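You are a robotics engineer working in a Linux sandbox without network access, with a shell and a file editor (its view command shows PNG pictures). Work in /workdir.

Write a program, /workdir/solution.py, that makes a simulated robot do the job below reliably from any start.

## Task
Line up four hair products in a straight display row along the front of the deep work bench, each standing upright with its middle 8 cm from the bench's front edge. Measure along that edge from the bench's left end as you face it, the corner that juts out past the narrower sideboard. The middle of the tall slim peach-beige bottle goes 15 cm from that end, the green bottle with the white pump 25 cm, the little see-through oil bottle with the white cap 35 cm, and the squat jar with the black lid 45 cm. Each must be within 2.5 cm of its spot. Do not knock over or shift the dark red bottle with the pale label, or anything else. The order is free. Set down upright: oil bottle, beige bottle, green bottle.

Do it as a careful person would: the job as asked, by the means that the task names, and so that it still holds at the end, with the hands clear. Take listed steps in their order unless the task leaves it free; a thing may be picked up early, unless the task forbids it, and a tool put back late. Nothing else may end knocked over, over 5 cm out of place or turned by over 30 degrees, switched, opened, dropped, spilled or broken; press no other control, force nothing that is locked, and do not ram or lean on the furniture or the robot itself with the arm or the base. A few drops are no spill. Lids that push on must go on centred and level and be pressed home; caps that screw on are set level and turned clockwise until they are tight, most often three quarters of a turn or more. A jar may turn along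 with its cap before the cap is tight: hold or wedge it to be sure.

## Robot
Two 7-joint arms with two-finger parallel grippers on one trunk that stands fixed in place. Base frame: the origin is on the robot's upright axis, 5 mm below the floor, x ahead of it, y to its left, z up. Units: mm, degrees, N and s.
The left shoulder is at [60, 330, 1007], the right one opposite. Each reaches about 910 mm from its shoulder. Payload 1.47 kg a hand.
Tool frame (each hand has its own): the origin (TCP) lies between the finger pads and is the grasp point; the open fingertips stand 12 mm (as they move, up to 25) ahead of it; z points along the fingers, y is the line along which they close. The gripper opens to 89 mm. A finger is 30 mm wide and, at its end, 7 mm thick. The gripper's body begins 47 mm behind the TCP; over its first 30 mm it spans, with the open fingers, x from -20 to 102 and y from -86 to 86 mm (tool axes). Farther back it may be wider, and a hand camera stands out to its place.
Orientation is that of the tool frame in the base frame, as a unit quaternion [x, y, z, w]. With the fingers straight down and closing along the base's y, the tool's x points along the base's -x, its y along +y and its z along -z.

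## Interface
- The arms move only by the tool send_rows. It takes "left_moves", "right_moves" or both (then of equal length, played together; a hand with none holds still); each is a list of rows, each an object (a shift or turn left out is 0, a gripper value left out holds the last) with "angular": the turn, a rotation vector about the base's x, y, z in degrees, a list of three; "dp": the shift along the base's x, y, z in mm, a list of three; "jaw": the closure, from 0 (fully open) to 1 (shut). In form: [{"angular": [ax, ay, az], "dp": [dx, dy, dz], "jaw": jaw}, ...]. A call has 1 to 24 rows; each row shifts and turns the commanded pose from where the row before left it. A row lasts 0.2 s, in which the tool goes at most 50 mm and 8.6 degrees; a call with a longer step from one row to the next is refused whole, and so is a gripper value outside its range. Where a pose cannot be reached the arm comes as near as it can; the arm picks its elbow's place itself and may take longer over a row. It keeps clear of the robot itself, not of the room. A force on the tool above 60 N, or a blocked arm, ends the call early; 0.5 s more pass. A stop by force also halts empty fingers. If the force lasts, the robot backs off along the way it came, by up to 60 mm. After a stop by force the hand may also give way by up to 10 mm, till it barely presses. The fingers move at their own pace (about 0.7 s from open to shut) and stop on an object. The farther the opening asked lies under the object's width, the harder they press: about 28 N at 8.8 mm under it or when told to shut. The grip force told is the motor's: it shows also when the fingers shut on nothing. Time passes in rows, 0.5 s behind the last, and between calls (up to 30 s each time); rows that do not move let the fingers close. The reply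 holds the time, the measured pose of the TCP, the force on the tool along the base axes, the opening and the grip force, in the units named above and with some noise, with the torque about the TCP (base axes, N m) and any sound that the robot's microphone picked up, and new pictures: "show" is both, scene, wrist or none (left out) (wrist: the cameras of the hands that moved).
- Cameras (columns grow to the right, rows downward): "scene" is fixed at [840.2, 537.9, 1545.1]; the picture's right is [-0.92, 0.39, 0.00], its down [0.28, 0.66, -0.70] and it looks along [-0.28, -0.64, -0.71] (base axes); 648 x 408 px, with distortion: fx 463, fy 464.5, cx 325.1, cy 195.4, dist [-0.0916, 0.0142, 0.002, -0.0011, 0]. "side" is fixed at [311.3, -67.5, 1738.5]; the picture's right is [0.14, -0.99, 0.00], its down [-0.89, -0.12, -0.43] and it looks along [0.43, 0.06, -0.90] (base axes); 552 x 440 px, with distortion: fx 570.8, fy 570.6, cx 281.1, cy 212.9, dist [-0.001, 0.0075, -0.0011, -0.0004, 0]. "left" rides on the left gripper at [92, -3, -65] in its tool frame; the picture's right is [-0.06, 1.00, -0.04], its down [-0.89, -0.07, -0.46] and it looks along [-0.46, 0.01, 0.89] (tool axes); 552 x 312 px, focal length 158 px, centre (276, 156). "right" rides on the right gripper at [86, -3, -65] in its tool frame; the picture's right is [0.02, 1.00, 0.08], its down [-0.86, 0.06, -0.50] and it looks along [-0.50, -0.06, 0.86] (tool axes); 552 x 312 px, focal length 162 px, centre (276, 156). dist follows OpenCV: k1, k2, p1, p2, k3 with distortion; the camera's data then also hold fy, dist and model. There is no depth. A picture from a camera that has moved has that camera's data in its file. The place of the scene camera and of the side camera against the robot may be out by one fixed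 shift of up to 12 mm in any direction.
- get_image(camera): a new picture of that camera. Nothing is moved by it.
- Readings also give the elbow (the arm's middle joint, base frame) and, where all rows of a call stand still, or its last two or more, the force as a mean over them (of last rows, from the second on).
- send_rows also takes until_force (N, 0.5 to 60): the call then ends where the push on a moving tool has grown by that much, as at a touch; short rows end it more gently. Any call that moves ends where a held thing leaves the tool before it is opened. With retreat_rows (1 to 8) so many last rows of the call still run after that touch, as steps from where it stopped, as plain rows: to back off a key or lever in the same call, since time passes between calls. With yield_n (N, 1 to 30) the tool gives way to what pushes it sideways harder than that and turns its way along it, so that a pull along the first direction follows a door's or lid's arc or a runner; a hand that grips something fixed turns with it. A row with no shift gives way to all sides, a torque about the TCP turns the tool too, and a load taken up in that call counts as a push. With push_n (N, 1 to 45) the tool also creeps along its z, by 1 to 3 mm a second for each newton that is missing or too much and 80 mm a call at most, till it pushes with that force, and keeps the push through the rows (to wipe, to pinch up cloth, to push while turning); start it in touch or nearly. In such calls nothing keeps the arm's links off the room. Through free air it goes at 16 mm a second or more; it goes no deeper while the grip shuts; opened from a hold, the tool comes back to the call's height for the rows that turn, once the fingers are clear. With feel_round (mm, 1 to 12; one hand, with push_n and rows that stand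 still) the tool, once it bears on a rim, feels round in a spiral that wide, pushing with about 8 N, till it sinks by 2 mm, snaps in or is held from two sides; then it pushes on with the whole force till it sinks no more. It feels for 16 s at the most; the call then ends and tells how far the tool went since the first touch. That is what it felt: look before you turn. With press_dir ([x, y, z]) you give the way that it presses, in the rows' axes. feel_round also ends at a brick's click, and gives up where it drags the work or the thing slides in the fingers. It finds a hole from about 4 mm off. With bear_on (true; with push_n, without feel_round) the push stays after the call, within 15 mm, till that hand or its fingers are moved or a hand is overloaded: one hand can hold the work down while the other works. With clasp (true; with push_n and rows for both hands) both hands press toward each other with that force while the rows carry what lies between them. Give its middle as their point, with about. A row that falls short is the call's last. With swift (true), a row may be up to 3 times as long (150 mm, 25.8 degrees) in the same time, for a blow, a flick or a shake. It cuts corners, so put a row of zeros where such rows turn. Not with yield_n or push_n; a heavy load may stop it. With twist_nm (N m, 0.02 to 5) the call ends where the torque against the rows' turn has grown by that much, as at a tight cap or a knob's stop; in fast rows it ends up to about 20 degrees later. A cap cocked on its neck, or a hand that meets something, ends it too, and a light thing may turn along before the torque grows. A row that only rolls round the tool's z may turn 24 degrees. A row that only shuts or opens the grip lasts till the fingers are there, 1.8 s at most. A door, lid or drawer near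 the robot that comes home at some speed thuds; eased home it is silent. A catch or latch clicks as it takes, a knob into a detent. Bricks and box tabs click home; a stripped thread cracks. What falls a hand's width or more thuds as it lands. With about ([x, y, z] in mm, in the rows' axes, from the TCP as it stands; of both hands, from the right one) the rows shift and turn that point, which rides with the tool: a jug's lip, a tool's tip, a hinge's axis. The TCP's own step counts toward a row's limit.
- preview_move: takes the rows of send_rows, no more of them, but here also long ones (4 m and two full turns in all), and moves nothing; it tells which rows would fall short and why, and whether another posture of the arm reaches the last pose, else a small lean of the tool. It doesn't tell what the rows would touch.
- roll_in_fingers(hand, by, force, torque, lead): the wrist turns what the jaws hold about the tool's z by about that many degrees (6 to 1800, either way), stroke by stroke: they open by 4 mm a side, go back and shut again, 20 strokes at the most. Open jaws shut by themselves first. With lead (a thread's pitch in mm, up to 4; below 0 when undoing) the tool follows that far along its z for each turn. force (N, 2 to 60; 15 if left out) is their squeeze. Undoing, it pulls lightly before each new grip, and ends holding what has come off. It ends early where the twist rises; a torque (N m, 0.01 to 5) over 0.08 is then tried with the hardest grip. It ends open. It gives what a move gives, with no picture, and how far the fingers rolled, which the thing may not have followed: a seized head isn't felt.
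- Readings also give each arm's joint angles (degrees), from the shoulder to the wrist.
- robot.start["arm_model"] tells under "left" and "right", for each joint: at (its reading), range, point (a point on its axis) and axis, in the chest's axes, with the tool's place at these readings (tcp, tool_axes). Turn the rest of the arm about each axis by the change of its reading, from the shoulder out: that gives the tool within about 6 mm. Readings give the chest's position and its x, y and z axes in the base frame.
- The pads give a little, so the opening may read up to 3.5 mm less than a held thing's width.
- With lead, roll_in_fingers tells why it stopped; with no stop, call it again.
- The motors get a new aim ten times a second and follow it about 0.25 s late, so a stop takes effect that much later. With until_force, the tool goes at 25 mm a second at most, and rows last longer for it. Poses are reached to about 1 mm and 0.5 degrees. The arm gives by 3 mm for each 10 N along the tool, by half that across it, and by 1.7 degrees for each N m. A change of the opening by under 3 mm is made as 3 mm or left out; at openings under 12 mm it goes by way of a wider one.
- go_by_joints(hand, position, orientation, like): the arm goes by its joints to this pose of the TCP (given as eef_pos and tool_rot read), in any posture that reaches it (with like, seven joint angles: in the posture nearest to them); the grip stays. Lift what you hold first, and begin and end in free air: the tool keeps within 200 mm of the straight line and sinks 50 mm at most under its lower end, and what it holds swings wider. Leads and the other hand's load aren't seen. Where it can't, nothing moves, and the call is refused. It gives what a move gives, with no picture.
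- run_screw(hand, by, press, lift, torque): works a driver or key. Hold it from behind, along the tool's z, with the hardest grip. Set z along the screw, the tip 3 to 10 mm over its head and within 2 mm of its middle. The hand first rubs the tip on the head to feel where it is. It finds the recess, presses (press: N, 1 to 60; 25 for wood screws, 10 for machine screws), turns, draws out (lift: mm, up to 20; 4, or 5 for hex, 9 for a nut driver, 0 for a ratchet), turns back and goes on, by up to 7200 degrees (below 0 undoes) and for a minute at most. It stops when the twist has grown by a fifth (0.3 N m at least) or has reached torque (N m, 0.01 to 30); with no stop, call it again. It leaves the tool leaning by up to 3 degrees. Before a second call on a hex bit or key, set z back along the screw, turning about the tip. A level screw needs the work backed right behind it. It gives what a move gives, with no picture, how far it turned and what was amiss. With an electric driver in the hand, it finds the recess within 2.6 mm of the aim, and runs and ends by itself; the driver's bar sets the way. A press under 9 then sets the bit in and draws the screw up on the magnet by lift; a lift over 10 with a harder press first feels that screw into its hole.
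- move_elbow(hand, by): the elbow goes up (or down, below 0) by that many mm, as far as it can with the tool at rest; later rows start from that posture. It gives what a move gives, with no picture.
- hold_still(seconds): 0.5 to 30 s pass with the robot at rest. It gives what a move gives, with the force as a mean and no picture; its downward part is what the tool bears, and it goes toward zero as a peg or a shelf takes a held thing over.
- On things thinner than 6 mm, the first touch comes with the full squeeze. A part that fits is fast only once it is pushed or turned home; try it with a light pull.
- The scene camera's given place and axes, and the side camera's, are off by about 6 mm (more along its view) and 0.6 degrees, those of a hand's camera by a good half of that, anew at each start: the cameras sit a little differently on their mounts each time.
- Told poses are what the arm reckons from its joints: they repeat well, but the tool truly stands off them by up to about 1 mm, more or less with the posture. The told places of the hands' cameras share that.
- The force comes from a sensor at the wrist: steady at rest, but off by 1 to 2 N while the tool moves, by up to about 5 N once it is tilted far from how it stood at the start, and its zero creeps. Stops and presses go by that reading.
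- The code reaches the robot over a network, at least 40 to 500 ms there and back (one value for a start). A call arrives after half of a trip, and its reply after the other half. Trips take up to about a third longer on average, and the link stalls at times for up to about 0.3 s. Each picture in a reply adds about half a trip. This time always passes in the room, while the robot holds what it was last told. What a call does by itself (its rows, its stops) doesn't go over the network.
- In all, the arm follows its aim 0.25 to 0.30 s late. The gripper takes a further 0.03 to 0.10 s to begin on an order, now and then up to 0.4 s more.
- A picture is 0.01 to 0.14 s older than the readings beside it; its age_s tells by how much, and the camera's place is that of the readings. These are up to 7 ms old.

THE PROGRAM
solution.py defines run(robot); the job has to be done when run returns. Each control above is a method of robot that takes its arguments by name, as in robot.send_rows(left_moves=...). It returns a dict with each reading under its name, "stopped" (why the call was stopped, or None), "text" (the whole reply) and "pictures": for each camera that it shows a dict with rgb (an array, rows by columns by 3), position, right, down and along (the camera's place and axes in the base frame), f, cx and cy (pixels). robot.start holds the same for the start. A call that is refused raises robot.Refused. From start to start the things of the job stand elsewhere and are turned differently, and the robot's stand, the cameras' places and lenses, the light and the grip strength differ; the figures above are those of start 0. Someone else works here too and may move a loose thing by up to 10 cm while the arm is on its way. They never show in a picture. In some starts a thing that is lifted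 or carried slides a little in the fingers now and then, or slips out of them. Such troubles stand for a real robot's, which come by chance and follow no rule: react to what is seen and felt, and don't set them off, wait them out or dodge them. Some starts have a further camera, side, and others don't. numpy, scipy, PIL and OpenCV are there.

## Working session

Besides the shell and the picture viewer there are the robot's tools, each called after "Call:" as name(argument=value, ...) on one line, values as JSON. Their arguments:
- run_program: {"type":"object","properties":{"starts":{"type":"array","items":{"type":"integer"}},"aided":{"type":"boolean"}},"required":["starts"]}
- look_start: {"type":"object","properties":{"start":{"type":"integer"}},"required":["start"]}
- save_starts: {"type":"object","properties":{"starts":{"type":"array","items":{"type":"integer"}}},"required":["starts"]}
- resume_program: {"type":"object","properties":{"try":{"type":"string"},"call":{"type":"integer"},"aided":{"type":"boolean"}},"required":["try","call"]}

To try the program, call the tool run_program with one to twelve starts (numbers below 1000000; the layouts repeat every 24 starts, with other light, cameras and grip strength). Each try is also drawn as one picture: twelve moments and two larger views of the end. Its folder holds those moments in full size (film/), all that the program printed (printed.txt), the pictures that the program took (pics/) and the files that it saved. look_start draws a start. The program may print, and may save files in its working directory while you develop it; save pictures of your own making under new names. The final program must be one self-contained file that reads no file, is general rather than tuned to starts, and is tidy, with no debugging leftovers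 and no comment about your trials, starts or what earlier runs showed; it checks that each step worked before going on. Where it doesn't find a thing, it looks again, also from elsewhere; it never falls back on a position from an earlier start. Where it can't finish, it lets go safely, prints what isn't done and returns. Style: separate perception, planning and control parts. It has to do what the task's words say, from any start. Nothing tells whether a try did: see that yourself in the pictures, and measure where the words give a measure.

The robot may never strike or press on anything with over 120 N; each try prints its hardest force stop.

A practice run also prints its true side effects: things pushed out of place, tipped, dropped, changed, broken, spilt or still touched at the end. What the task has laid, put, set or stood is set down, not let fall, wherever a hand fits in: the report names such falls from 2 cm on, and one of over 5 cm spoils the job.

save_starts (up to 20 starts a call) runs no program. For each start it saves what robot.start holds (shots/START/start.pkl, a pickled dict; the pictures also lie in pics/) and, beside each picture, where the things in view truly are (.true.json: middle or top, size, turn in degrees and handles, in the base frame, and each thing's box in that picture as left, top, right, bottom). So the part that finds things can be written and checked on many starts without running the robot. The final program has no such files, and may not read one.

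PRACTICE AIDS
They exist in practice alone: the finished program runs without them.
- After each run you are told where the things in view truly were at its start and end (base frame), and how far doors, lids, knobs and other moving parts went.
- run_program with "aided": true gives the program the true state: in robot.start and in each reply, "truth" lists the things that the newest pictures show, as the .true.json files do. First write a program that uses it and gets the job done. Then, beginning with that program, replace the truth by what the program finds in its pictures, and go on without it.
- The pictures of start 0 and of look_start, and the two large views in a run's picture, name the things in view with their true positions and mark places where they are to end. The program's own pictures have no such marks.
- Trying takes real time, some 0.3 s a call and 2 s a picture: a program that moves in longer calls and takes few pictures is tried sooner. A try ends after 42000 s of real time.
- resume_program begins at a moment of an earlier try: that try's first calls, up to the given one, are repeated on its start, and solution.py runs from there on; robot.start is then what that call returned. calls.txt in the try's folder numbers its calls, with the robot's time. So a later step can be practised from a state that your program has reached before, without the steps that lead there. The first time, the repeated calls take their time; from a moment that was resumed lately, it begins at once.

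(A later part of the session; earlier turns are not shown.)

```bash
cd /workdir && ls dev dev/parts && cat dev/mk.sh && cat dev/parts/p0_model.py dev/parts/p2_planning.py
```

```text
dev:
a.txt
b.txt
cal0.pkl
cal1.pkl
calls.py
chk0.pkl
chk1.pkl
col.pkl
collect0.py
common.py
data.py
g.png
g2.png
g_0.png
g_1.png
kin.py
lib.py
m_scene0.png
m_scene1.png
m_scene2.png
m_scene3.png
m_side0.png
m_side1.png
m_side2.png
m_side3.png
m_w.png
mk.sh
par.sh
parts
post.py
show.py
t10.py
t11.py
t12.py
t13.py
t14.py
t2.py
t3.py
t4.py
t5.py
t6.py
t7.py
t8.py
t9.py
t_cal.py
t_col.py
t_plan.py
vw.py

dev/parts:
aided_job.py
p0_model.py
p1a_view.py
p1b_shape.py
p1c_scene.py
p2_old.py
p2_planning.py
p3_control.py
p4_job.py
spy.py
cd /workdir/dev; cat parts/p0_model.py parts/p1?_*.py parts/p2_planning.py parts/p3_control.py parts/p4_job.py > lib.py
if [ "$1" = final ]; then cp lib.py ../solution.py; else cat lib.py parts/spy.py > ../solution.py; fi
"""Line up four hair products along the front edge of the work bench.

Model:      what the products, the bench and the hands are like.
Perception: finds the bench and the things on it by fitting their outlines and colours to pictures.
Planning:   chooses the order, the hand, the grip and a low route between the other things.
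Control:    turns poses into rows for the arms.
Job:        look, plan, move one thing, check; again until the row stands.

Lengths are in mm and angles in degrees, in the base frame. A pose is [x, y, z, heading, pitch]:
the TCP, the way the fingers point seen from above, and how far they point below the horizontal.
The fingers always close along a level line, with the hand's camera on top.
"""
import copy
import itertools
from collections import defaultdict
from dataclasses import dataclass, replace
from functools import cache, cached_property
from typing import NamedTuple

import cv2
import numpy as np
from scipy import ndimage, optimize, sparse
from scipy.sparse.csgraph import dijkstra
from scipy.spatial.transform import Rotation

# ======================================================================================= model

UP = np.array([0.0, 0.0, 1.0])
SHOULDERS = {"left": np.array([60.0, 330.0, 1007.0]), "right": np.array([60.0, -330.0, 1007.0])}
REST = {"left": np.array([400.0, 330.0, 1270.0, -25.0, 42.0]),
        "right": np.array([400.0, -330.0, 1270.0, -10.0, 48.0])}
FULL_GAP = 88.8
WRIST_LENGTH = 247.0
CAMERA_MOUNT = np.array([88.0, 0.0, -67.0])
ROW_DEPTH = 80.0
TOP_THICKNESS = 26.0
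ROLLER_TRAY_HEIGHT = 56.0


class Trouble(Exception):
    """A step did not work out."""


class Grip(NamedTuple):
    pitch: float
    height: float  # of the TCP over the thing's foot
    ahead: float   # how far the thing's axis stands in front of the TCP
    by_cap: bool = False


@dataclass(frozen=True)
class Kind:
    """A round thing. Its profile lists (height, radius, colours up to the next height)."""
    name: str
    profile: tuple
    bulk: tuple          # (bottom, top, radius) of cylinders that enclose it
    spot: float = None   # its place in the row, from the bench's left end
    grips: tuple = ()
    steepest: float = 90.0  # the steepest way for the fingers to come and go

    @property
    def radius(self):
        return max(radius for _, radius, _ in self.profile)

    @property
    def height(self):
        return self.profile[-1][0]


BEIGE = Kind("beige bottle",
             ((0, 22, "peach"), (127, 22, "peach"), (142, 10, ""),
              (145, 12.5, "copper"), (184, 12.5, "copper")),
             ((0, 138, 22), (138, 184, 12.5)), 150.0,
             (Grip(20, 104, 3), Grip(30, 106, 4), Grip(40, 108, 6), Grip(50, 112, 9),
              Grip(35, 166, 9, True), Grip(52, 168, 7, True), Grip(70, 168, 3, True)))
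GREEN = Kind("green bottle",
             ((0, 29, ""), (16, 30, "teal amber"), (135, 30, ""),
              (156, 15, "white"), (182, 15, ""), (186, 7, ""), (198, 11.5, "white"), (207, 11.5, "white")),
             ((0, 150, 29.5), (150, 186, 17), (186, 210, 42)), 250.0,
             (Grip(10, 116, 3), Grip(20, 122, 4), Grip(30, 126, 5)), 30.0)
OIL = Kind("oil bottle",
           ((0, 18, "glass"), (56, 18, "glass"), (75, 10, ""), (79, 12, "white"), (100, 12, "white")),
           ((0, 70, 18), (70, 100, 12)), 350.0,
           (Grip(30, 46, 3), Grip(40, 48, 5), Grip(50, 55, 6), Grip(58, 60, 4), Grip(66, 61, 2),
            Grip(76, 61, 0), Grip(88, 61, 0), Grip(38, 98, 11, True), Grip(50, 100, 10, True),
            Grip(58, 101, 8, True), Grip(66, 101, 6, True), Grip(80, 100, 2, True)))
JAR = Kind("jar",
           ((0, 38, "black white"), (42, 38, ""), (48, 34, ""), (49, 35, "black"), (64, 35, "black slate")),
           ((0, 64, 38),), 450.0,
           (Grip(35, 38, 5), Grip(45, 38, 4), Grip(58, 37, 3), Grip(72, 36, 1), Grip(88, 36, 0)))
RED = Kind("dark red bottle",
           ((0, 24, "crimson"), (17, 24.5, "crimson pink"), (95, 24.5, "crimson"), (121, 12, ""),
            (126, 14, "white"), (152, 14, "white")),
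           ((0, 115, 24.5), (115, 152, 14)))
HEAD = Kind("practice head", ((0, 92, "black"), (10, 92, "black")),
            ((0, 25, 95), (25, 150, 20), (145, 450, 105)))
PRODUCTS = (BEIGE, GREEN, OIL, JAR)
KINDS = (BEIGE, RED, GREEN, HEAD, OIL, JAR)  # the most distinct ones first


def level(heading):
    """Level unit vectors that point along these headings."""
    angle = np.radians(heading)
    return np.stack([np.cos(angle), np.sin(angle), np.zeros_like(angle)], -1)


def heading_of(vector):
    return np.degrees(np.arctan2(vector[..., 1], vector[..., 0]))


def wrapped(angle):
    return (angle + 180.0) % 360.0 - 180.0


def dot(first, second):
    return np.einsum("...i,...i", first, second)


def length(vectors):
    return np.sqrt(dot(vectors, vectors))


def unit(vectors):
    return vectors / np.maximum(length(vectors), 1e-9)[..., None]


def flat(vectors):
    return vectors * (1.0 - UP)


def combinations(*values):
    """All combinations of these values, one in each row."""
    return np.stack(np.meshgrid(*values, indexing="ij"), -1).reshape(-1, len(values))


@dataclass(frozen=True, eq=False)
class Bench:
    corner: np.ndarray  # the left end of the top's front edge
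    heading: float      # the way one looks when facing the bench

    @cached_property
    def axes(self):
        """Rows: along the front edge to the right, inward, up."""
        return np.array([level(self.heading - 90.0), level(self.heading), UP])

    def to_base(self, points):
        return self.corner + np.asarray(points, float) @ self.axes

    def from_base(self, points):
        return (points - self.corner) @ self.axes.T

    def spot(self, kind):
        return self.to_base([kind.spot, ROW_DEPTH, 0.0])


@dataclass(frozen=True, eq=False)
class Thing:
    kind: Kind
    foot: np.ndarray  # the middle of its bottom
    scale: float = 1.0

    def width(self, grip):
        return 2.0 * self.scale * (self.kind.profile[-1][1] if grip.by_cap else self.kind.radius)

    @cached_property
    def balls(self):
        """Balls that roughly fill the thing."""
        heights, radii = self.scale * np.array([row[:2] for row in self.kind.profile]).T
        levels = np.arange(heights[-1] - radii[-1] / 2.0, radii[0] / 2.0, -10.0)
        return np.c_[self.foot + levels[:, None] * UP, np.interp(levels, heights, radii) + 2.0]

    def distance(self, points):
        """How far these points are from the thing; below 0 inside it."""
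        offset = points - self.foot.astype(points.dtype)
        along, across, nearest = offset[..., 2], np.sqrt(offset[..., 0] ** 2 + offset[..., 1] ** 2), np.inf
        for bottom, top, radius in (self.scale * np.array(self.kind.bulk)).tolist():
            side, end = across - radius, np.maximum(bottom - along, along - top)
            outside = np.sqrt(np.maximum(side, 0.0) ** 2 + np.maximum(end, 0.0) ** 2)
            nearest = np.minimum(nearest, outside + np.minimum(np.maximum(side, end), 0.0))
        return nearest


def tool_axes(poses):
    """The tool's x, y and z in the base frame, as rows."""
    forward, pitch = level(poses[..., 3]), np.radians(poses[..., 4:5])
    x = np.sin(pitch) * forward + np.cos(pitch) * UP
    z = np.cos(pitch) * forward - np.sin(pitch) * UP
    return np.stack([x, np.cross(z, x), z], -2)


def tool_frame(readings, hand):
    """The TCP and the tool's axes (as rows) in these readings."""
    return np.array(readings[f"{hand}_eef_pos"], float), Rotation.from_quat(readings[f"{hand}_tool_rot"]).as_matrix().T


def rod(start, end, radius):
    """Balls (x, y, z, radius) strung from start to end."""
    count = int(np.ceil(length(np.subtract(end, start)) / (1.3 * radius))) + 1
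    return np.c_[np.linspace(start, end, count), np.full(count, radius)]


def hand_shape(gap):
    """Balls in the tool frame that cover the fingers, the gripper, its camera and the wrist."""
    tip, pad = np.interp(gap, [0, 36, 58, 76, 89], [25, 24, 21, 17, 12]), gap / 2.0
    rods = [rod((0, 0, -72), (0, 0, -100), 28), rod((0, 0, -135), (0, 0, -240), 44),
            rod((-38, 0, -100), (-38, 0, -112), 27), rod((50, 0, -118), (85, 0, -97), 13),
            rod((96, 0, -77), (96, 0, -77), 24)]
    for side in (-1, 1):
        rods += [rod((x, side * (pad + 5.5), tip - 6), (x, side * (pad + 6), tip - 36), 8) for x in (-9, 9)]
        rods += [rod((0, side * (pad + 7), tip - 50), (0, side * (pad + 32), tip - 75), 16),
                 rod((0, side * (pad + 24), tip - 88), (0, side * 45, -90), 14),
                 rod((0, side * 29, -73), (0, side * 18, -150), 32)]
    swing = np.radians(np.linspace(-90, 90, 7))
    rods.append(np.c_[-85 * np.cos(swing), 85 * np.sin(swing), np.full(7, -247), np.full(7, 55)])
    return np.vstack(rods)


def arm_shape(readings, hand):
    """Balls in the base frame that cover an arm as these readings tell of it."""
    tcp, axes = tool_frame(readings, hand)
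    balls, elbow = hand_shape(readings[f"{hand}_finger_gap"]), np.array(readings[f"{hand}_elbow"], float)
    return np.vstack([np.c_[tcp + balls[:, :3] @ axes, balls[:, 3]],
                      rod(tcp - WRIST_LENGTH * axes[2], elbow, 70), rod(elbow, SHOULDERS[hand], 75)])


# ==================================================================================== planning

TRAVEL_HEIGHT = 325.0  # of the TCP over the bench
STAND_OFF = 70.0       # the hand's last stop before a thing, and its first one after it
CARRY_LIFTS = np.array([12.0, 45.0, 90.0, 160.0, 230.0])
LEAST_ROOM = 3.0
PICK_PLAY, RELEASE_PLAY = 26.0, 18.0  # how much wider than the thing the fingers open
SPOT_SHIFTS = np.array([[0, 0, 0], [-8, 0, 0], [8, 0, 0], [0, -8, 0], [0, 8, 0]], float)
MOVE_COST, CAP_COST, TIGHT_COST, FAILURE_COST = 2.0, 3.0, 9.0, 15.0


class Move(NamedTuple):
    cost: float
    thing: Thing
    hand: str
    grip: Grip
    way_in: np.ndarray   # poses: overhead, stand-off, at the thing
    route: np.ndarray    # poses with the thing lifted
    way_out: np.ndarray  # poses: at the spot, stand-off, overhead


def raised(bench, poses):
    """The poses above these at which the whole hand and wrist are clear of the bottles."""
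    return np.maximum(poses, [-np.inf, -np.inf, bench.corner[2] + TRAVEL_HEIGHT, -np.inf, 35.0])


def drawn_back(bench, pose):
    """The pose near this one that leaves the hand room to swing, away from the tall things at the back."""
    return pose - np.r_[max(bench.from_base(pose[:3])[1] - 70.0, 0.0) * bench.axes[1], 0.0, 0.0]


def gap_around(thing, grip, play):
    return min(thing.width(grip) + play, FULL_GAP)


def ball_centres(poses, balls):
    return (poses[..., None, :3] + balls[:, :3] @ tool_axes(poses)).astype(np.float32)


def room_around(poses, balls, obstacles):
    """The least distance between the balls and the obstacles at each pose."""
    centres = ball_centres(poses, balls)
    return np.min([(obstacle.distance(centres) - balls[:, 3]).min(-1) for obstacle in obstacles], 0)


def crowding_cost(room):
    return np.where(room < LEAST_ROOM, np.inf, (np.maximum(28.0 - room, 0.0) / 9.0) ** 3)


def strain_cost(hand, poses):
    """How awkward these poses are for the arm; infinite where they are out of its reach."""
    pointing = tool_axes(poses)[..., 2, :]
    wrist = poses[..., :3] - WRIST_LENGTH * pointing - SHOULDERS[hand]
    stretch = np.hypot((wrist * pointing).sum(-1), length(np.cross(wrist, pointing)) - 76.0)
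    bend = np.abs(wrapped(poses[..., 3] - heading_of(wrist)))
    cost = ((np.maximum(stretch - 570.0, 0.0) / 40.0) ** 2 + (np.maximum(240.0 - stretch, 0.0) / 50.0) ** 2
            + (bend / 50.0) ** 2)
    return np.where((stretch < 638.0) & (length(wrist[..., :2]) > 180.0) & (bend < 100.0), cost, np.inf)


def holding_poses(thing, grip, headings):
    """The poses that hold the thing where it stands."""
    tcp = thing.foot + thing.scale * grip.height * UP - grip.ahead * level(headings)
    return np.c_[tcp, headings, np.full(len(headings), grip.pitch)]


def as_held(thing, grip, pose):
    """The thing standing under a hand that holds it at this pose."""
    return replace(thing, foot=flat(pose[:3] + grip.ahead * level(pose[3])) + thing.foot * UP)


def load_shape(thing, grip):
    """Balls in the tool frame that cover a thing held with this grip."""
    pose = holding_poses(thing, grip, np.zeros(1))[0]
    balls = np.vstack([rod((bottom + 8) * UP, max(top - radius / 2, bottom + 8) * UP, radius + 2)
                       for bottom, top, radius in thing.scale * np.array(thing.kind.bulk)])
    return np.c_[(thing.foot + balls[:, :3] - pose[:3]) @ tool_axes(pose).T, balls[:, 3]]


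def ways_to(bench, holds, slopes):
    """The ways (overhead, stand-off, at the thing) that come down to these poses at these slopes."""
    slopes, near = np.radians(slopes)[:, None], holds.copy()
    near[:, :3] += STAND_OFF * (np.sin(slopes) * UP - np.cos(slopes) * level(holds[:, 3]))
    return np.stack([raised(bench, holds + 1.8 * (near - holds)), near, holds], 1)


def poses_along(ways):
    overhead, near, hold = np.moveaxis(ways, 1, 0)
    return np.concatenate([np.linspace(hold, near, 4, axis=1),
                           np.linspace(near, overhead, 9, axis=1)[:, [1, 2, 3, 5, 8]]], 1)


def way_back(bench, pose, gap, obstacles):
    """The roomiest way from this pose up to travel height."""
    slopes = np.arange(15.0, 91.0, 15.0)
    ways = ways_to(bench, np.tile(pose, (len(slopes), 1)), slopes)
    room = room_around(poses_along(ways), hand_shape(gap), obstacles)
    return ways[(np.maximum(30.0 - room, 0.0) ** 3).sum(1).argmin(), 1::-1]


class Access:
    """All the ways for an open hand between travel height and one grip on a thing."""

    def __init__(self, bench, thing, grip, play, shifts=SPOT_SHIFTS[:1]):
        shift, turn, steep = combinations(range(len(shifts)), range(-96, 97, 6), (0, 1)).T
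        hold = holding_poses(thing, grip, bench.heading + turn)
        hold[:, :3] += shifts[shift] @ bench.axes
        ways = ways_to(bench, hold, np.where(steep, thing.kind.steepest, grip.pitch))
        extra = 0.3 * steep + length(shifts[shift]) / 3.0 + CAP_COST * grip.by_cap
        efforts = np.array([strain_cost(hand, ways).max(1) + extra for hand in SHOULDERS])
        usable = np.isfinite(efforts).any(0)
        self.ways, self._effort = ways[usable], dict(zip(SHOULDERS, efforts[:, usable]))
        self._balls = hand_shape(gap_around(thing, grip, play)).astype(np.float32)
        self._centres = ball_centres(poses_along(self.ways), self._balls)
        self._room = {}

    def costs(self, hand, obstacles):
        for obstacle in obstacles:
            if obstacle not in self._room:
                self._room[obstacle] = (obstacle.distance(self._centres) - self._balls[:, 3]).min((1, 2))
        return self._effort[hand] + crowding_cost(np.min([self._room[each] for each in obstacles], 0))


def cheapest_path(costs, places, start, end):
    """The cost and the cells of the best path through a lattice; costs count per 100 mm."""
    cells = np.arange(costs.size).reshape(costs.shape)
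    links = []
    for step in ((1, 0, 0), (0, 1, 0), (0, 0, 1), (0, 1, 1), (0, 1, -1)):
        here = tuple(slice(max(-s, 0), n - max(s, 0)) for s, n in zip(step, costs.shape))
        there = tuple(slice(max(s, 0), n - max(-s, 0)) for s, n in zip(step, costs.shape))
        weight = (costs[here] + costs[there]) * length(places[here] - places[there]) / 200.0
        free = np.isfinite(weight)
        links.append((weight[free], cells[here][free], cells[there][free]))
    weight, first, second = map(np.concatenate, zip(*links))
    graph = sparse.csr_matrix((weight, (first, second)), (costs.size, costs.size))
    total, before = dijkstra(graph, directed=False, indices=cells[start], return_predecessors=True)
    path = [cells[end]]
    while before[path[-1]] >= 0:
        path.append(before[path[-1]])
    return total[cells[end]], path[::-1]


def plan_route(bench, hand, thing, grip, start, end, obstacles):
    """The cost and the poses of a route for a held thing: over the bench, low and clear."""
    span = max(length(end[:3] - start[:3]), 1.0)
    steps = int(np.ceil(span / 14.0))
    beyond = 14.0 * np.arange(1, 6)
    along = np.r_[-beyond[::-1], np.linspace(0.0, span, steps + 1), span + beyond]
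    across = 12.0 * np.arange(-14, 15)
    course = heading_of(end - start)
    ground = start[:3] + along[:, None, None] * level(course) + across[:, None] * level(course + 90.0)
    gone, left = length(ground - start[:3]), length(ground - end[:3])
    turned = start[3:] + (end[3:] - start[3:]) * (gone / np.maximum(gone + left, 1e-6))[..., None]
    inset = bench.from_base(ground)[..., :2].min(-1)
    brink = np.where(inset < -15.0, np.inf, (np.maximum(70.0 - inset, 0.0) / 20.0) ** 2)
    balls = np.vstack([hand_shape(thing.width(grip)), load_shape(thing, grip)]).astype(np.float32)
    poses, costs = [], []
    for lift in CARRY_LIFTS:
        poses.append(np.concatenate([ground + lift * UP, turned], -1))
        costs.append(0.2 + brink + (lift - CARRY_LIFTS[0]) / 8.0 + 0.2 * strain_cost(hand, poses[-1])
                     + crowding_cost(room_around(poses[-1], balls, obstacles)))
        cost, path = cheapest_path(np.array(costs), np.array(poses)[..., :3],
                                   (0, len(beyond), len(across) // 2), (0, len(beyond) + steps, len(across) // 2))
        if np.isfinite(cost):
            route = np.array(poses).reshape(-1, 5)[path]
            route[1:-1] = (route[:-2] + 2.0 * route[1:-1] + route[2:]) / 4.0
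            return cost, route
    return np.inf, None


def plan_cost(moves):
    return sum(move.cost + MOVE_COST for move in moves) if moves else np.inf


class Planner:
    """Plans for one state of the bench, shunning the (kind, hand, grip) that have failed."""

    def __init__(self, scene, failed):
        self.bench, self.things, self.clutter = scene.bench, list(scene.things.values()), scene.clutter
        self.failed = failed
        self.pick_access = cache(lambda thing, grip: Access(bench, thing, grip, PICK_PLAY))
        self.place_access = cache(lambda thing, grip: Access(bench, thing, grip, RELEASE_PLAY, SPOT_SHIFTS))
        self.options = cache(self._options)
        self.best_move = cache(self._best_move)

    def _options(self, thing, placed, others):
        """For each hand and grip the best ways in and out, as moves without a route; cheapest first."""
        in_row = length(placed.foot - self.bench.spot(placed.kind)) < 1.0
        obstacles, options = [*others, self.clutter], []
        for hand, grip in itertools.product(SHOULDERS, thing.kind.grips):
            pick = self.pick_access(thing, grip)
            place = (self.place_access if in_row else self.pick_access)(placed, grip)
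            turn = pick.ways[:, 0, 3, None] - place.ways[:, 0, 3]
            costs = pick.costs(hand, obstacles)[:, None] + place.costs(hand, obstacles) + (turn / 90.0) ** 2
            if np.isfinite(costs).any():
                way_in, way_out = np.unravel_index(costs.argmin(), costs.shape)
                cost = costs.min() + FAILURE_COST * self.failed.count((thing.kind, hand, grip))
                options.append(Move(cost, thing, hand, grip, pick.ways[way_in], None, place.ways[way_out, ::-1]))
        return sorted(options, key=lambda move: move.cost)

    def _best_move(self, thing, placed, others):
        best = None
        for move in self.options(thing, placed, others):
            if best and move.cost + 2.0 > best.cost:
                break
            cost, route = plan_route(self.bench, move.hand, thing, move.grip, move.way_in[-1],
                                     move.way_out[0], [*others, self.clutter])
            move = move._replace(cost=move.cost + cost, route=route)
            if move.cost < (best.cost if best else np.inf):
                best = move
        return best

    def _stages(self, order):
        """For each (thing, thing as placed) of an order, also the things that then stand around."""
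        standing = set(self.things)
        for thing, placed in order:
            standing.remove(thing)
            yield thing, placed, frozenset(standing)
            standing.add(placed)

    def _least_cost(self, order):
        cost = 0.0
        for stage in self._stages(order):
            if not self.options(*stage):
                return np.inf
            cost += self.options(*stage)[0].cost + MOVE_COST
        return cost

    def _best_plan(self, orders, plan=None):
        """The moves of the best of these orders, unless the given plan is better."""
        for order in sorted(orders, key=self._least_cost):
            if self._least_cost(order) + len(order) >= plan_cost(plan):
                break
            moves = list(itertools.takewhile(bool, itertools.starmap(self.best_move, self._stages(order))))
            if len(moves) == len(order) and plan_cost(moves) < plan_cost(plan):
                plan = moves
        return plan

    def _parking_places(self, thing):
        """A few roomy places for a thing that is in the way, off the row."""
        feet = self.bench.to_base(combinations(np.arange(60, 680, 20), np.arange(60, 240, 20), [0]))
        taken = [other for other in self.things if other is not thing] + [self.clutter]
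        taken += [Thing(kind, self.bench.spot(kind)) for kind in PRODUCTS]
        room = np.min([other.distance(feet + 20.0 * UP) for other in taken], 0) - thing.kind.radius
        merit = np.minimum(room, 70.0) - length(feet - thing.foot) / 20.0
        for _ in range(4):
            foot = feet[merit.argmax()]
            merit[length(feet - foot) < 90.0] = -np.inf
            yield replace(thing, foot=foot)

    def _orders_with_parking(self, jobs):
        for thing, placed in jobs:
            others = [job for job in jobs if job[0] is not thing]
            for parked in self._parking_places(thing):
                aside, onward = (thing, parked), (parked, placed)
                yield from (order for order in itertools.permutations([aside, onward, *others])
                            if order.index(aside) < order.index(onward))

    def next_move(self, misplaced):
        """The next move toward the row: straight to a spot, or out of the way if that makes more room."""
        jobs = [(thing, replace(thing, foot=self.bench.spot(thing.kind))) for thing in misplaced]
        plan = self._best_plan(itertools.permutations(jobs))
        if not plan or max(move.cost for move in plan) > TIGHT_COST:
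            plan = self._best_plan(self._orders_with_parking(jobs), plan)
        plan = plan or self._best_plan([job] for job in jobs)
        return plan and plan[0]


def viewing_pose(bench, eye):
    """The hand and the pose that bring a hand camera near this point (bench frame), looking down."""
    eye = bench.to_base(eye)
    hand = min(SHOULDERS, key=lambda each: length(eye - SHOULDERS[each]))
    outward = flat(eye - SHOULDERS[hand])
    reach = np.clip(length(outward), 360.0, 840.0)
    pose = np.r_[eye + unit(outward) * reach - outward, (heading_of(outward) + bench.heading) / 2.0,
                 np.interp(reach, [400.0, 500.0, 750.0, 840.0], [55.0, 48.0, 48.0, 35.0])]
    pose[:3] -= CAMERA_MOUNT @ tool_axes(pose)
    return hand, raised(bench, pose)
```

```bash
cd /workdir && cat dev/parts/p3_control.py dev/parts/p4_job.py dev/parts/spy.py
```

```text
# ===================================================================================== control

FAST, STEADY, SLOW, GENTLE, CREEP = 40.0, 18.0, 10.0, 5.0, 1.5  # mm in a row
MOST_ROWS = 24
EASY_POSTURE = [10.0, 0.0, 105.0, 0.0, 30.0, 0.0]  # the joints after the first, with the elbow up


def orientation(pose):
    return Rotation.from_matrix(tool_axes(pose).T)


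def in_steps(start, poses, shift, swing):
    """These poses with others put between them, at most this shift and swing apart."""
    steps = []
    for pose in poses:
        count = max(length((pose - start)[:3]) / shift, length((pose - start)[3:]) / swing, 1.0)
        steps.extend(np.linspace(start, pose, int(np.ceil(count)) + 1)[1:])
        start = pose
    return steps


class Arms:
    """Moves the hands and keeps the newest readings."""

    def __init__(self, robot):
        self.robot, self.readings = robot, robot.start

    def pose(self, hand):
        tcp, (x, y, z) = tool_frame(self.readings, hand)
        return np.r_[tcp, wrapped(heading_of(y) + 90.0), np.degrees(np.arctan2(-z[2], x[2]))]

    def is_at(self, hand, pose):
        miss = self.pose(hand) - pose
        return length(miss[:3]) < 5.0 and length(wrapped(miss[3:])) < 3.0

    def gap(self, hand):
        return float(self.readings[f"{hand}_finger_gap"])

    def load(self, hand):
        """The downward force on the hand at rest."""
        self.readings = self.robot.hold_still(seconds=1.0)
        return -float(self.readings[f"{hand}_force"][2])

    def rows_through(self, hand, poses):
        position, axes = tool_frame(self.readings, hand)
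        turn, rows = Rotation.from_matrix(axes.T), []
        for pose in poses:
            rows.append({"dp": (pose[:3] - position).tolist(),
                         "angular": (orientation(pose) * turn.inv()).as_rotvec(degrees=True).tolist()})
            position, turn = pose[:3], orientation(pose)
        return rows

    def send(self, hand, rows, **guard):
        """Plays the rows; returns why they were stopped, or None."""
        self.readings = self.robot.send_rows(**{f"{hand}_moves": rows}, **guard)
        return self.readings["stopped"]

    def go(self, hand, poses, pace, **guard):
        """Goes through the poses on straight lines."""
        steps = in_steps(self.pose(hand), poses, pace, min(7.5, pace / 3.0))
        for part in np.array_split(steps, len(steps) // (MOST_ROWS - 1) + 1):
            stopped = self.send(hand, self.rows_through(hand, part) + [{}], **guard)
            if stopped or not self.is_at(hand, part[-1]):
                raise Trouble(f"the {hand} hand did not arrive ({stopped or 'out of reach'})")

    def swing_to(self, hand, pose):
        """Goes through free air by the joints, so that the arm arrives in an easy posture."""
        wrist = pose[:3] - WRIST_LENGTH * tool_axes(pose)[2] - SHOULDERS[hand]
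        first_joint = float(heading_of(wrist) * self.robot.start["arm_model"][hand]["axis"][0][2])
        try:
            self.readings = self.robot.go_by_joints(hand=hand, position=pose[:3].tolist(),
                                                    orientation=orientation(pose).as_quat().tolist(),
                                                    like=[first_joint, *EASY_POSTURE])
        except self.robot.Refused:
            self.go(hand, [pose], FAST)
        if not self.is_at(hand, pose):
            raise Trouble(f"the {hand} hand did not arrive ({self.readings['stopped']})")

    def can_follow(self, hand, poses):
        rows = self.rows_through(hand, poses)[:MOST_ROWS]
        return "fall short" not in self.robot.preview_move(**{f"{hand}_moves": rows})["text"]

    def lower(self, hand, height):
        """Creeps down toward this height, till what the hand holds touches the bench."""
        here = self.pose(hand)
        drop = np.clip(here[2] - height, CREEP, CREEP * (MOST_ROWS - 1))
        steps = in_steps(here, [here - [0.0, 0.0, drop, 0.0, 0.0]], CREEP, 1.0)
        return self.send(hand, self.rows_through(hand, steps), until_force=4.0)

    def set_gap(self, hand, gap, steps=1):
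        gaps = np.linspace(self.gap(hand), gap, steps + 1)[1:]
        self.send(hand, [{"jaw": float(np.clip(1.0 - each / FULL_GAP, 0.0, 1.0))} for each in gaps])

    def unfold(self, hand):
        """Raises a hand from its start pose, rolls its camera outward and goes to rest."""
        rise = max(REST[hand][2] - 40.0 - self.pose(hand)[2], 0.0)
        count = int(rise / FAST) + 1
        self.send(hand, [{"dp": [0.0, 0.0, float(rise / count)], "jaw": 0.0}] * count)
        roll = np.mean(self.readings[f"{hand} joints allow a turn about the tool's z of"])
        self.send(hand, [{"angular": (tool_frame(self.readings, hand)[1][2] * roll / 10.0).tolist()}] * 10)
        self.swing_to(hand, REST[hand])


# ========================================================================================= job

SURVEYS = (((30, 60, 430), (240, 120, 430), (460, 40, 430), (660, 110, 430), (870, 60, 430)),
           ((60, 150, 470), (170, 30, 440), (370, 170, 450), (560, 120, 470), (780, 30, 440)),
           ((-40, -40, 450), (130, 210, 440), (330, -70, 440), (520, 180, 440), (740, -70, 440)))
LEG_POSES = 7        # a carried thing is checked after so many poses of its route
TOLERANCE = 14.0     # a thing that is seen farther from its spot is moved
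MOST_ROUNDS = 26
MOST_REGRIPS = 3


class Disturbed(Trouble):
    """A thing is no longer where it was seen."""


class Job:
    def __init__(self, robot):
        self.robot, self.arms, self.cameras = robot, Arms(robot), Cameras(robot)
        self.scene = None
        self.holding = None  # the move whose thing is between the fingers
        self.failed = []

    # Getting about and looking

    def look(self, camera):
        return self.cameras.look(camera, self.arms.readings)

    def travel(self, hand, pose):
        if not self.arms.is_at(hand, pose):
            start, end = (drawn_back(self.scene.bench, each) for each in (self.arms.pose(hand), pose))
            if not self.arms.is_at(hand, start):
                self.arms.go(hand, [start], FAST)
            self.arms.swing_to(hand, end)
            if not self.arms.is_at(hand, pose):
                self.arms.go(hand, [pose], FAST)

    def rest(self, but=None):
        for hand in REST.keys() - {but}:
            self.travel(hand, REST[hand])

    def get_bearings(self):
        views = [self.cameras.view(name, picture, self.robot.start)
                 for name, picture in self.robot.start["pictures"].items()]
        for hand in REST:
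            self.arms.unfold(hand)
        self.scene = Scene(find_bench(views + [self.look(hand) for hand in REST])[0])

    def survey(self):
        """Looks over the bench from above, and again from elsewhere while anything is missing."""
        close = []
        for eyes in SURVEYS:
            for eye in eyes:
                hand, pose = viewing_pose(self.scene.bench, eye)
                self.rest(but=hand)
                self.travel(hand, pose)
                close.append(self.look(hand))
            self.rest()
            if self.scene.survey(close, [self.look(hand) for hand in REST]):
                return
        if not self.scene.measured:
            raise Trouble("the bench and the bottles on it were not found")

    def expect_no_change(self, view, skip=None):
        moved = self.scene.recheck(view, skip)
        if moved:
            raise Disturbed(f"the {moved[0].name} is not where it was")

    # Moving one thing

    def approach(self, move):
        """Brings the open fingers round the thing, looking at each stop; returns the last correction."""
        hand, kind, (overhead, near, hold) = move.hand, move.thing.kind, move.way_in
        self.rest(but=hand)
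        self.arms.set_gap(hand, gap_around(move.thing, move.grip, PICK_PLAY))
        self.travel(hand, overhead)
        self.expect_no_change(self.look(hand))
        if not self.arms.can_follow(hand, [near, hold, *move.route[::len(move.route) // 16 + 1], *move.way_out]):
            raise Trouble(f"the {hand} arm cannot move the {kind.name} that way")
        self.arms.go(hand, [near], STEADY)
        view = self.look(hand)
        self.expect_no_change(view)
        shift = np.r_[self.scene.pinpoint(view, kind).foot - move.thing.foot, 0.0, 0.0]
        self.arms.go(hand, [near + shift, hold + shift], GENTLE, until_force=8.0)
        view = self.look(hand)
        self.expect_no_change(view, skip=kind)
        if not self.scene.shows_close_up(view, kind):
            raise Disturbed(f"the {kind.name} is not between the fingers")
        return shift

    def take(self, move):
        """Grips the thing and lifts it off the bench; returns the hand's load from before."""
        hand, width = move.hand, move.thing.width(move.grip)
        empty, self.holding = self.arms.load(hand), move
        self.arms.set_gap(hand, width - 12.0, steps=4)
        self.expect_grip(move)
        self.arms.go(hand, [self.arms.pose(hand) + [0.0, 0.0, CARRY_LIFTS[0], 0.0, 0.0]], GENTLE)
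        return empty

    def expect_grip(self, move):
        if abs(self.arms.gap(move.hand) + 1.5 - move.thing.width(move.grip)) > 7.0:
            raise Trouble(f"the fingers have no proper hold of the {move.thing.kind.name}")

    def follow_load(self, move):
        self.scene.things[move.thing.kind] = as_held(move.thing, move.grip, self.arms.pose(move.hand))

    def carry(self, move, route):
        """Takes the thing along its route, with a new grip whenever it has slid down onto the bench."""
        hand, empty, regrips = move.hand, self.take(move), 0
        for leg in np.array_split(route, len(route) // LEG_POSES + 1):
            while regrips < MOST_REGRIPS and self.arms.load(hand) - empty < 0.2:
                print(f"The {move.thing.kind.name} has slid in the fingers; taking it anew.")
                self.set_down()
                here = self.arms.pose(hand)
                self.arms.go(hand, [np.r_[here[:2], move.way_in[-1, 2], here[3:]]], GENTLE, until_force=8.0)
                empty, regrips = self.take(move), regrips + 1
            self.arms.go(hand, leg, STEADY)
            self.expect_grip(move)
            self.follow_load(move)
            self.expect_no_change(self.look(hand), skip=move.thing.kind)

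    def set_down(self):
        """Lowers the held thing onto the bench where it is and opens the fingers."""
        move = self.holding
        hand, height, here = move.hand, move.way_in[-1, 2], self.arms.pose(move.hand)
        if here[2] > height + 28.0:
            self.arms.go(hand, [np.r_[here[:2], height + 28.0, here[3:]]], GENTLE)
        self.arms.lower(hand, height - 5.0)
        self.follow_load(move)
        gap = gap_around(move.thing, move.grip, RELEASE_PLAY)
        self.arms.set_gap(hand, gap, steps=3)
        if self.arms.gap(hand) < gap - 5.0:
            self.arms.set_gap(hand, gap)
        self.holding = None

    def make(self, move):
        shift = self.approach(move)
        self.carry(move, move.route + np.linspace(shift, 0.0, len(move.route)))
        self.set_down()
        self.arms.go(move.hand, move.way_out[1:2], SLOW)
        view = self.look(move.hand)
        self.expect_no_change(view)
        self.scene.pinpoint(view, move.thing.kind)
        self.arms.go(move.hand, move.way_out[2:], STEADY)

    def back_off(self):
        """Sets down what is held and brings the hands up from between the things."""
        if self.holding:
            self.set_down()
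        for hand in REST:
            pose, scene = self.arms.pose(hand), self.scene
            if raised(scene.bench, pose)[2] > pose[2] + 30.0:
                obstacles = [*scene.things.values(), scene.clutter]
                self.arms.go(hand, way_back(scene.bench, pose, self.arms.gap(hand), obstacles), SLOW)

    # The whole job

    def build_row(self):
        """Surveys the bench and moves what is out of place; True if there was nothing to move."""
        self.back_off()
        self.survey()
        if not self.scene.misplaced(TOLERANCE):
            return True
        for _ in range(2 * len(PRODUCTS)):
            misplaced = self.scene.misplaced(TOLERANCE)
            if not misplaced:
                break
            move = Planner(self.scene, self.failed).next_move(misplaced)
            if not move:
                raise Trouble("there is no room to move what is still out of place")
            try:
                self.make(move)
            except Trouble as trouble:
                if not isinstance(trouble, Disturbed):
                    self.failed.append((move.thing.kind, move.hand, move.grip))
                raise
        return False

    def work(self):
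        self.get_bearings()
        for _ in range(10):
            try:
                if self.build_row():
                    return
            except (Trouble, self.robot.Refused) as trouble:
                print(f"Looking again: {trouble}.")
        self.back_off()
        self.rest()

    def report(self):
        for kind in PRODUCTS:
            thing = self.scene and self.scene.things.get(kind)
            if not thing:
                print(f"Not done: the {kind.name} was not found standing on the bench.")
                continue
            off = length(thing.foot - self.scene.bench.spot(kind))
            print(f"{'Done' if off <= TOLERANCE else 'Not done'}: the {kind.name} stands {off:.0f} mm from its spot.")


def run(robot):
    job = Job(robot)
    try:
        job.work()
    except (Trouble, robot.Refused) as trouble:
        print(f"Stopping: {trouble}.")
    job.report()


import pickle,time
class Spy:
    def __init__(s,robot):
        s.r=robot; s.start=robot.start; s.Refused=robot.Refused; s.T={}; s.pics=[]; s.calls=[]; s.tags=['start']; s.last=None; s.notes=[]; s.rec('start',robot.start)
    def rec(s,name,r):
        for t in r.get('truth',[]): s.T[t['name']]=t
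        if 'left_eef_pos' in r: s.last={k:v for k,v in r.items() if k not in('pictures','truth')}
        s.calls.append((s.tags[0],name,r['stopped'],s.last,dict(s.T),r['text'] if name=='preview_move' else ''))
        for c,p in r['pictures'].items(): s.pics.append((s.tags[0],c,s.last,p,dict(s.T)))
        if r['pictures'] and len(s.tags)>1: s.tags.pop(0)
    def __getattr__(s,n):
        def f(**kw):
            try: r=getattr(s.r,n)(**kw)
            except s.Refused as e: print('REFUSED',n,s.tags[0],str(e)[:80]); raise
            s.rec(n,r); return r
        return f
def _tag(name,tags):
    f=getattr(Job,name)
    def g(self,*a):
        self.robot.tags=[t+(' '+a[0].thing.kind.name if a else '') for t in tags]
        try: return f(self,*a)
        finally:
            sc=self.scene
            if sc: self.robot.notes.append((name,len(self.robot.calls),sc.bench.corner,sc.bench.heading,sc.scale,{k.name:t.foot for k,t in sc.things.items()}))
            if name=='carry': self.robot.tags=['left '+a[0].thing.kind.name]
    setattr(Job,name,g)
_tag('get_bearings',['rest']); _tag('survey',['survey']*5+['end']*2+['again']); _tag('approach',['over','near','at']); _tag('carry',['held'])
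_make=Job.make
def make(self,m):
    y=self.scene.bench.heading
    print(f"{m.thing.kind.name[:3]} {m.hand[0]}{m.grip.pitch}{'c'*m.grip.by_cap} {m.way_in[0,3]-y:.0f}>{m.way_out[0,3]-y:.0f} c{m.cost:.0f}"+(f" LIFT" if m.route[:,2].max()-m.way_in[2,2]>20 else ''),end='; ')
    return _make(self,m)
Job.make=make
_run=run
def run(robot):
    spy=Spy(robot); t0=time.time()
    try: _run(spy)
    finally: pickle.dump((spy.pics,spy.calls),open('log.pkl','wb')); pickle.dump(spy.notes,open('notes.pkl','wb')); print(f'{time.time()-t0:.0f}s')
```

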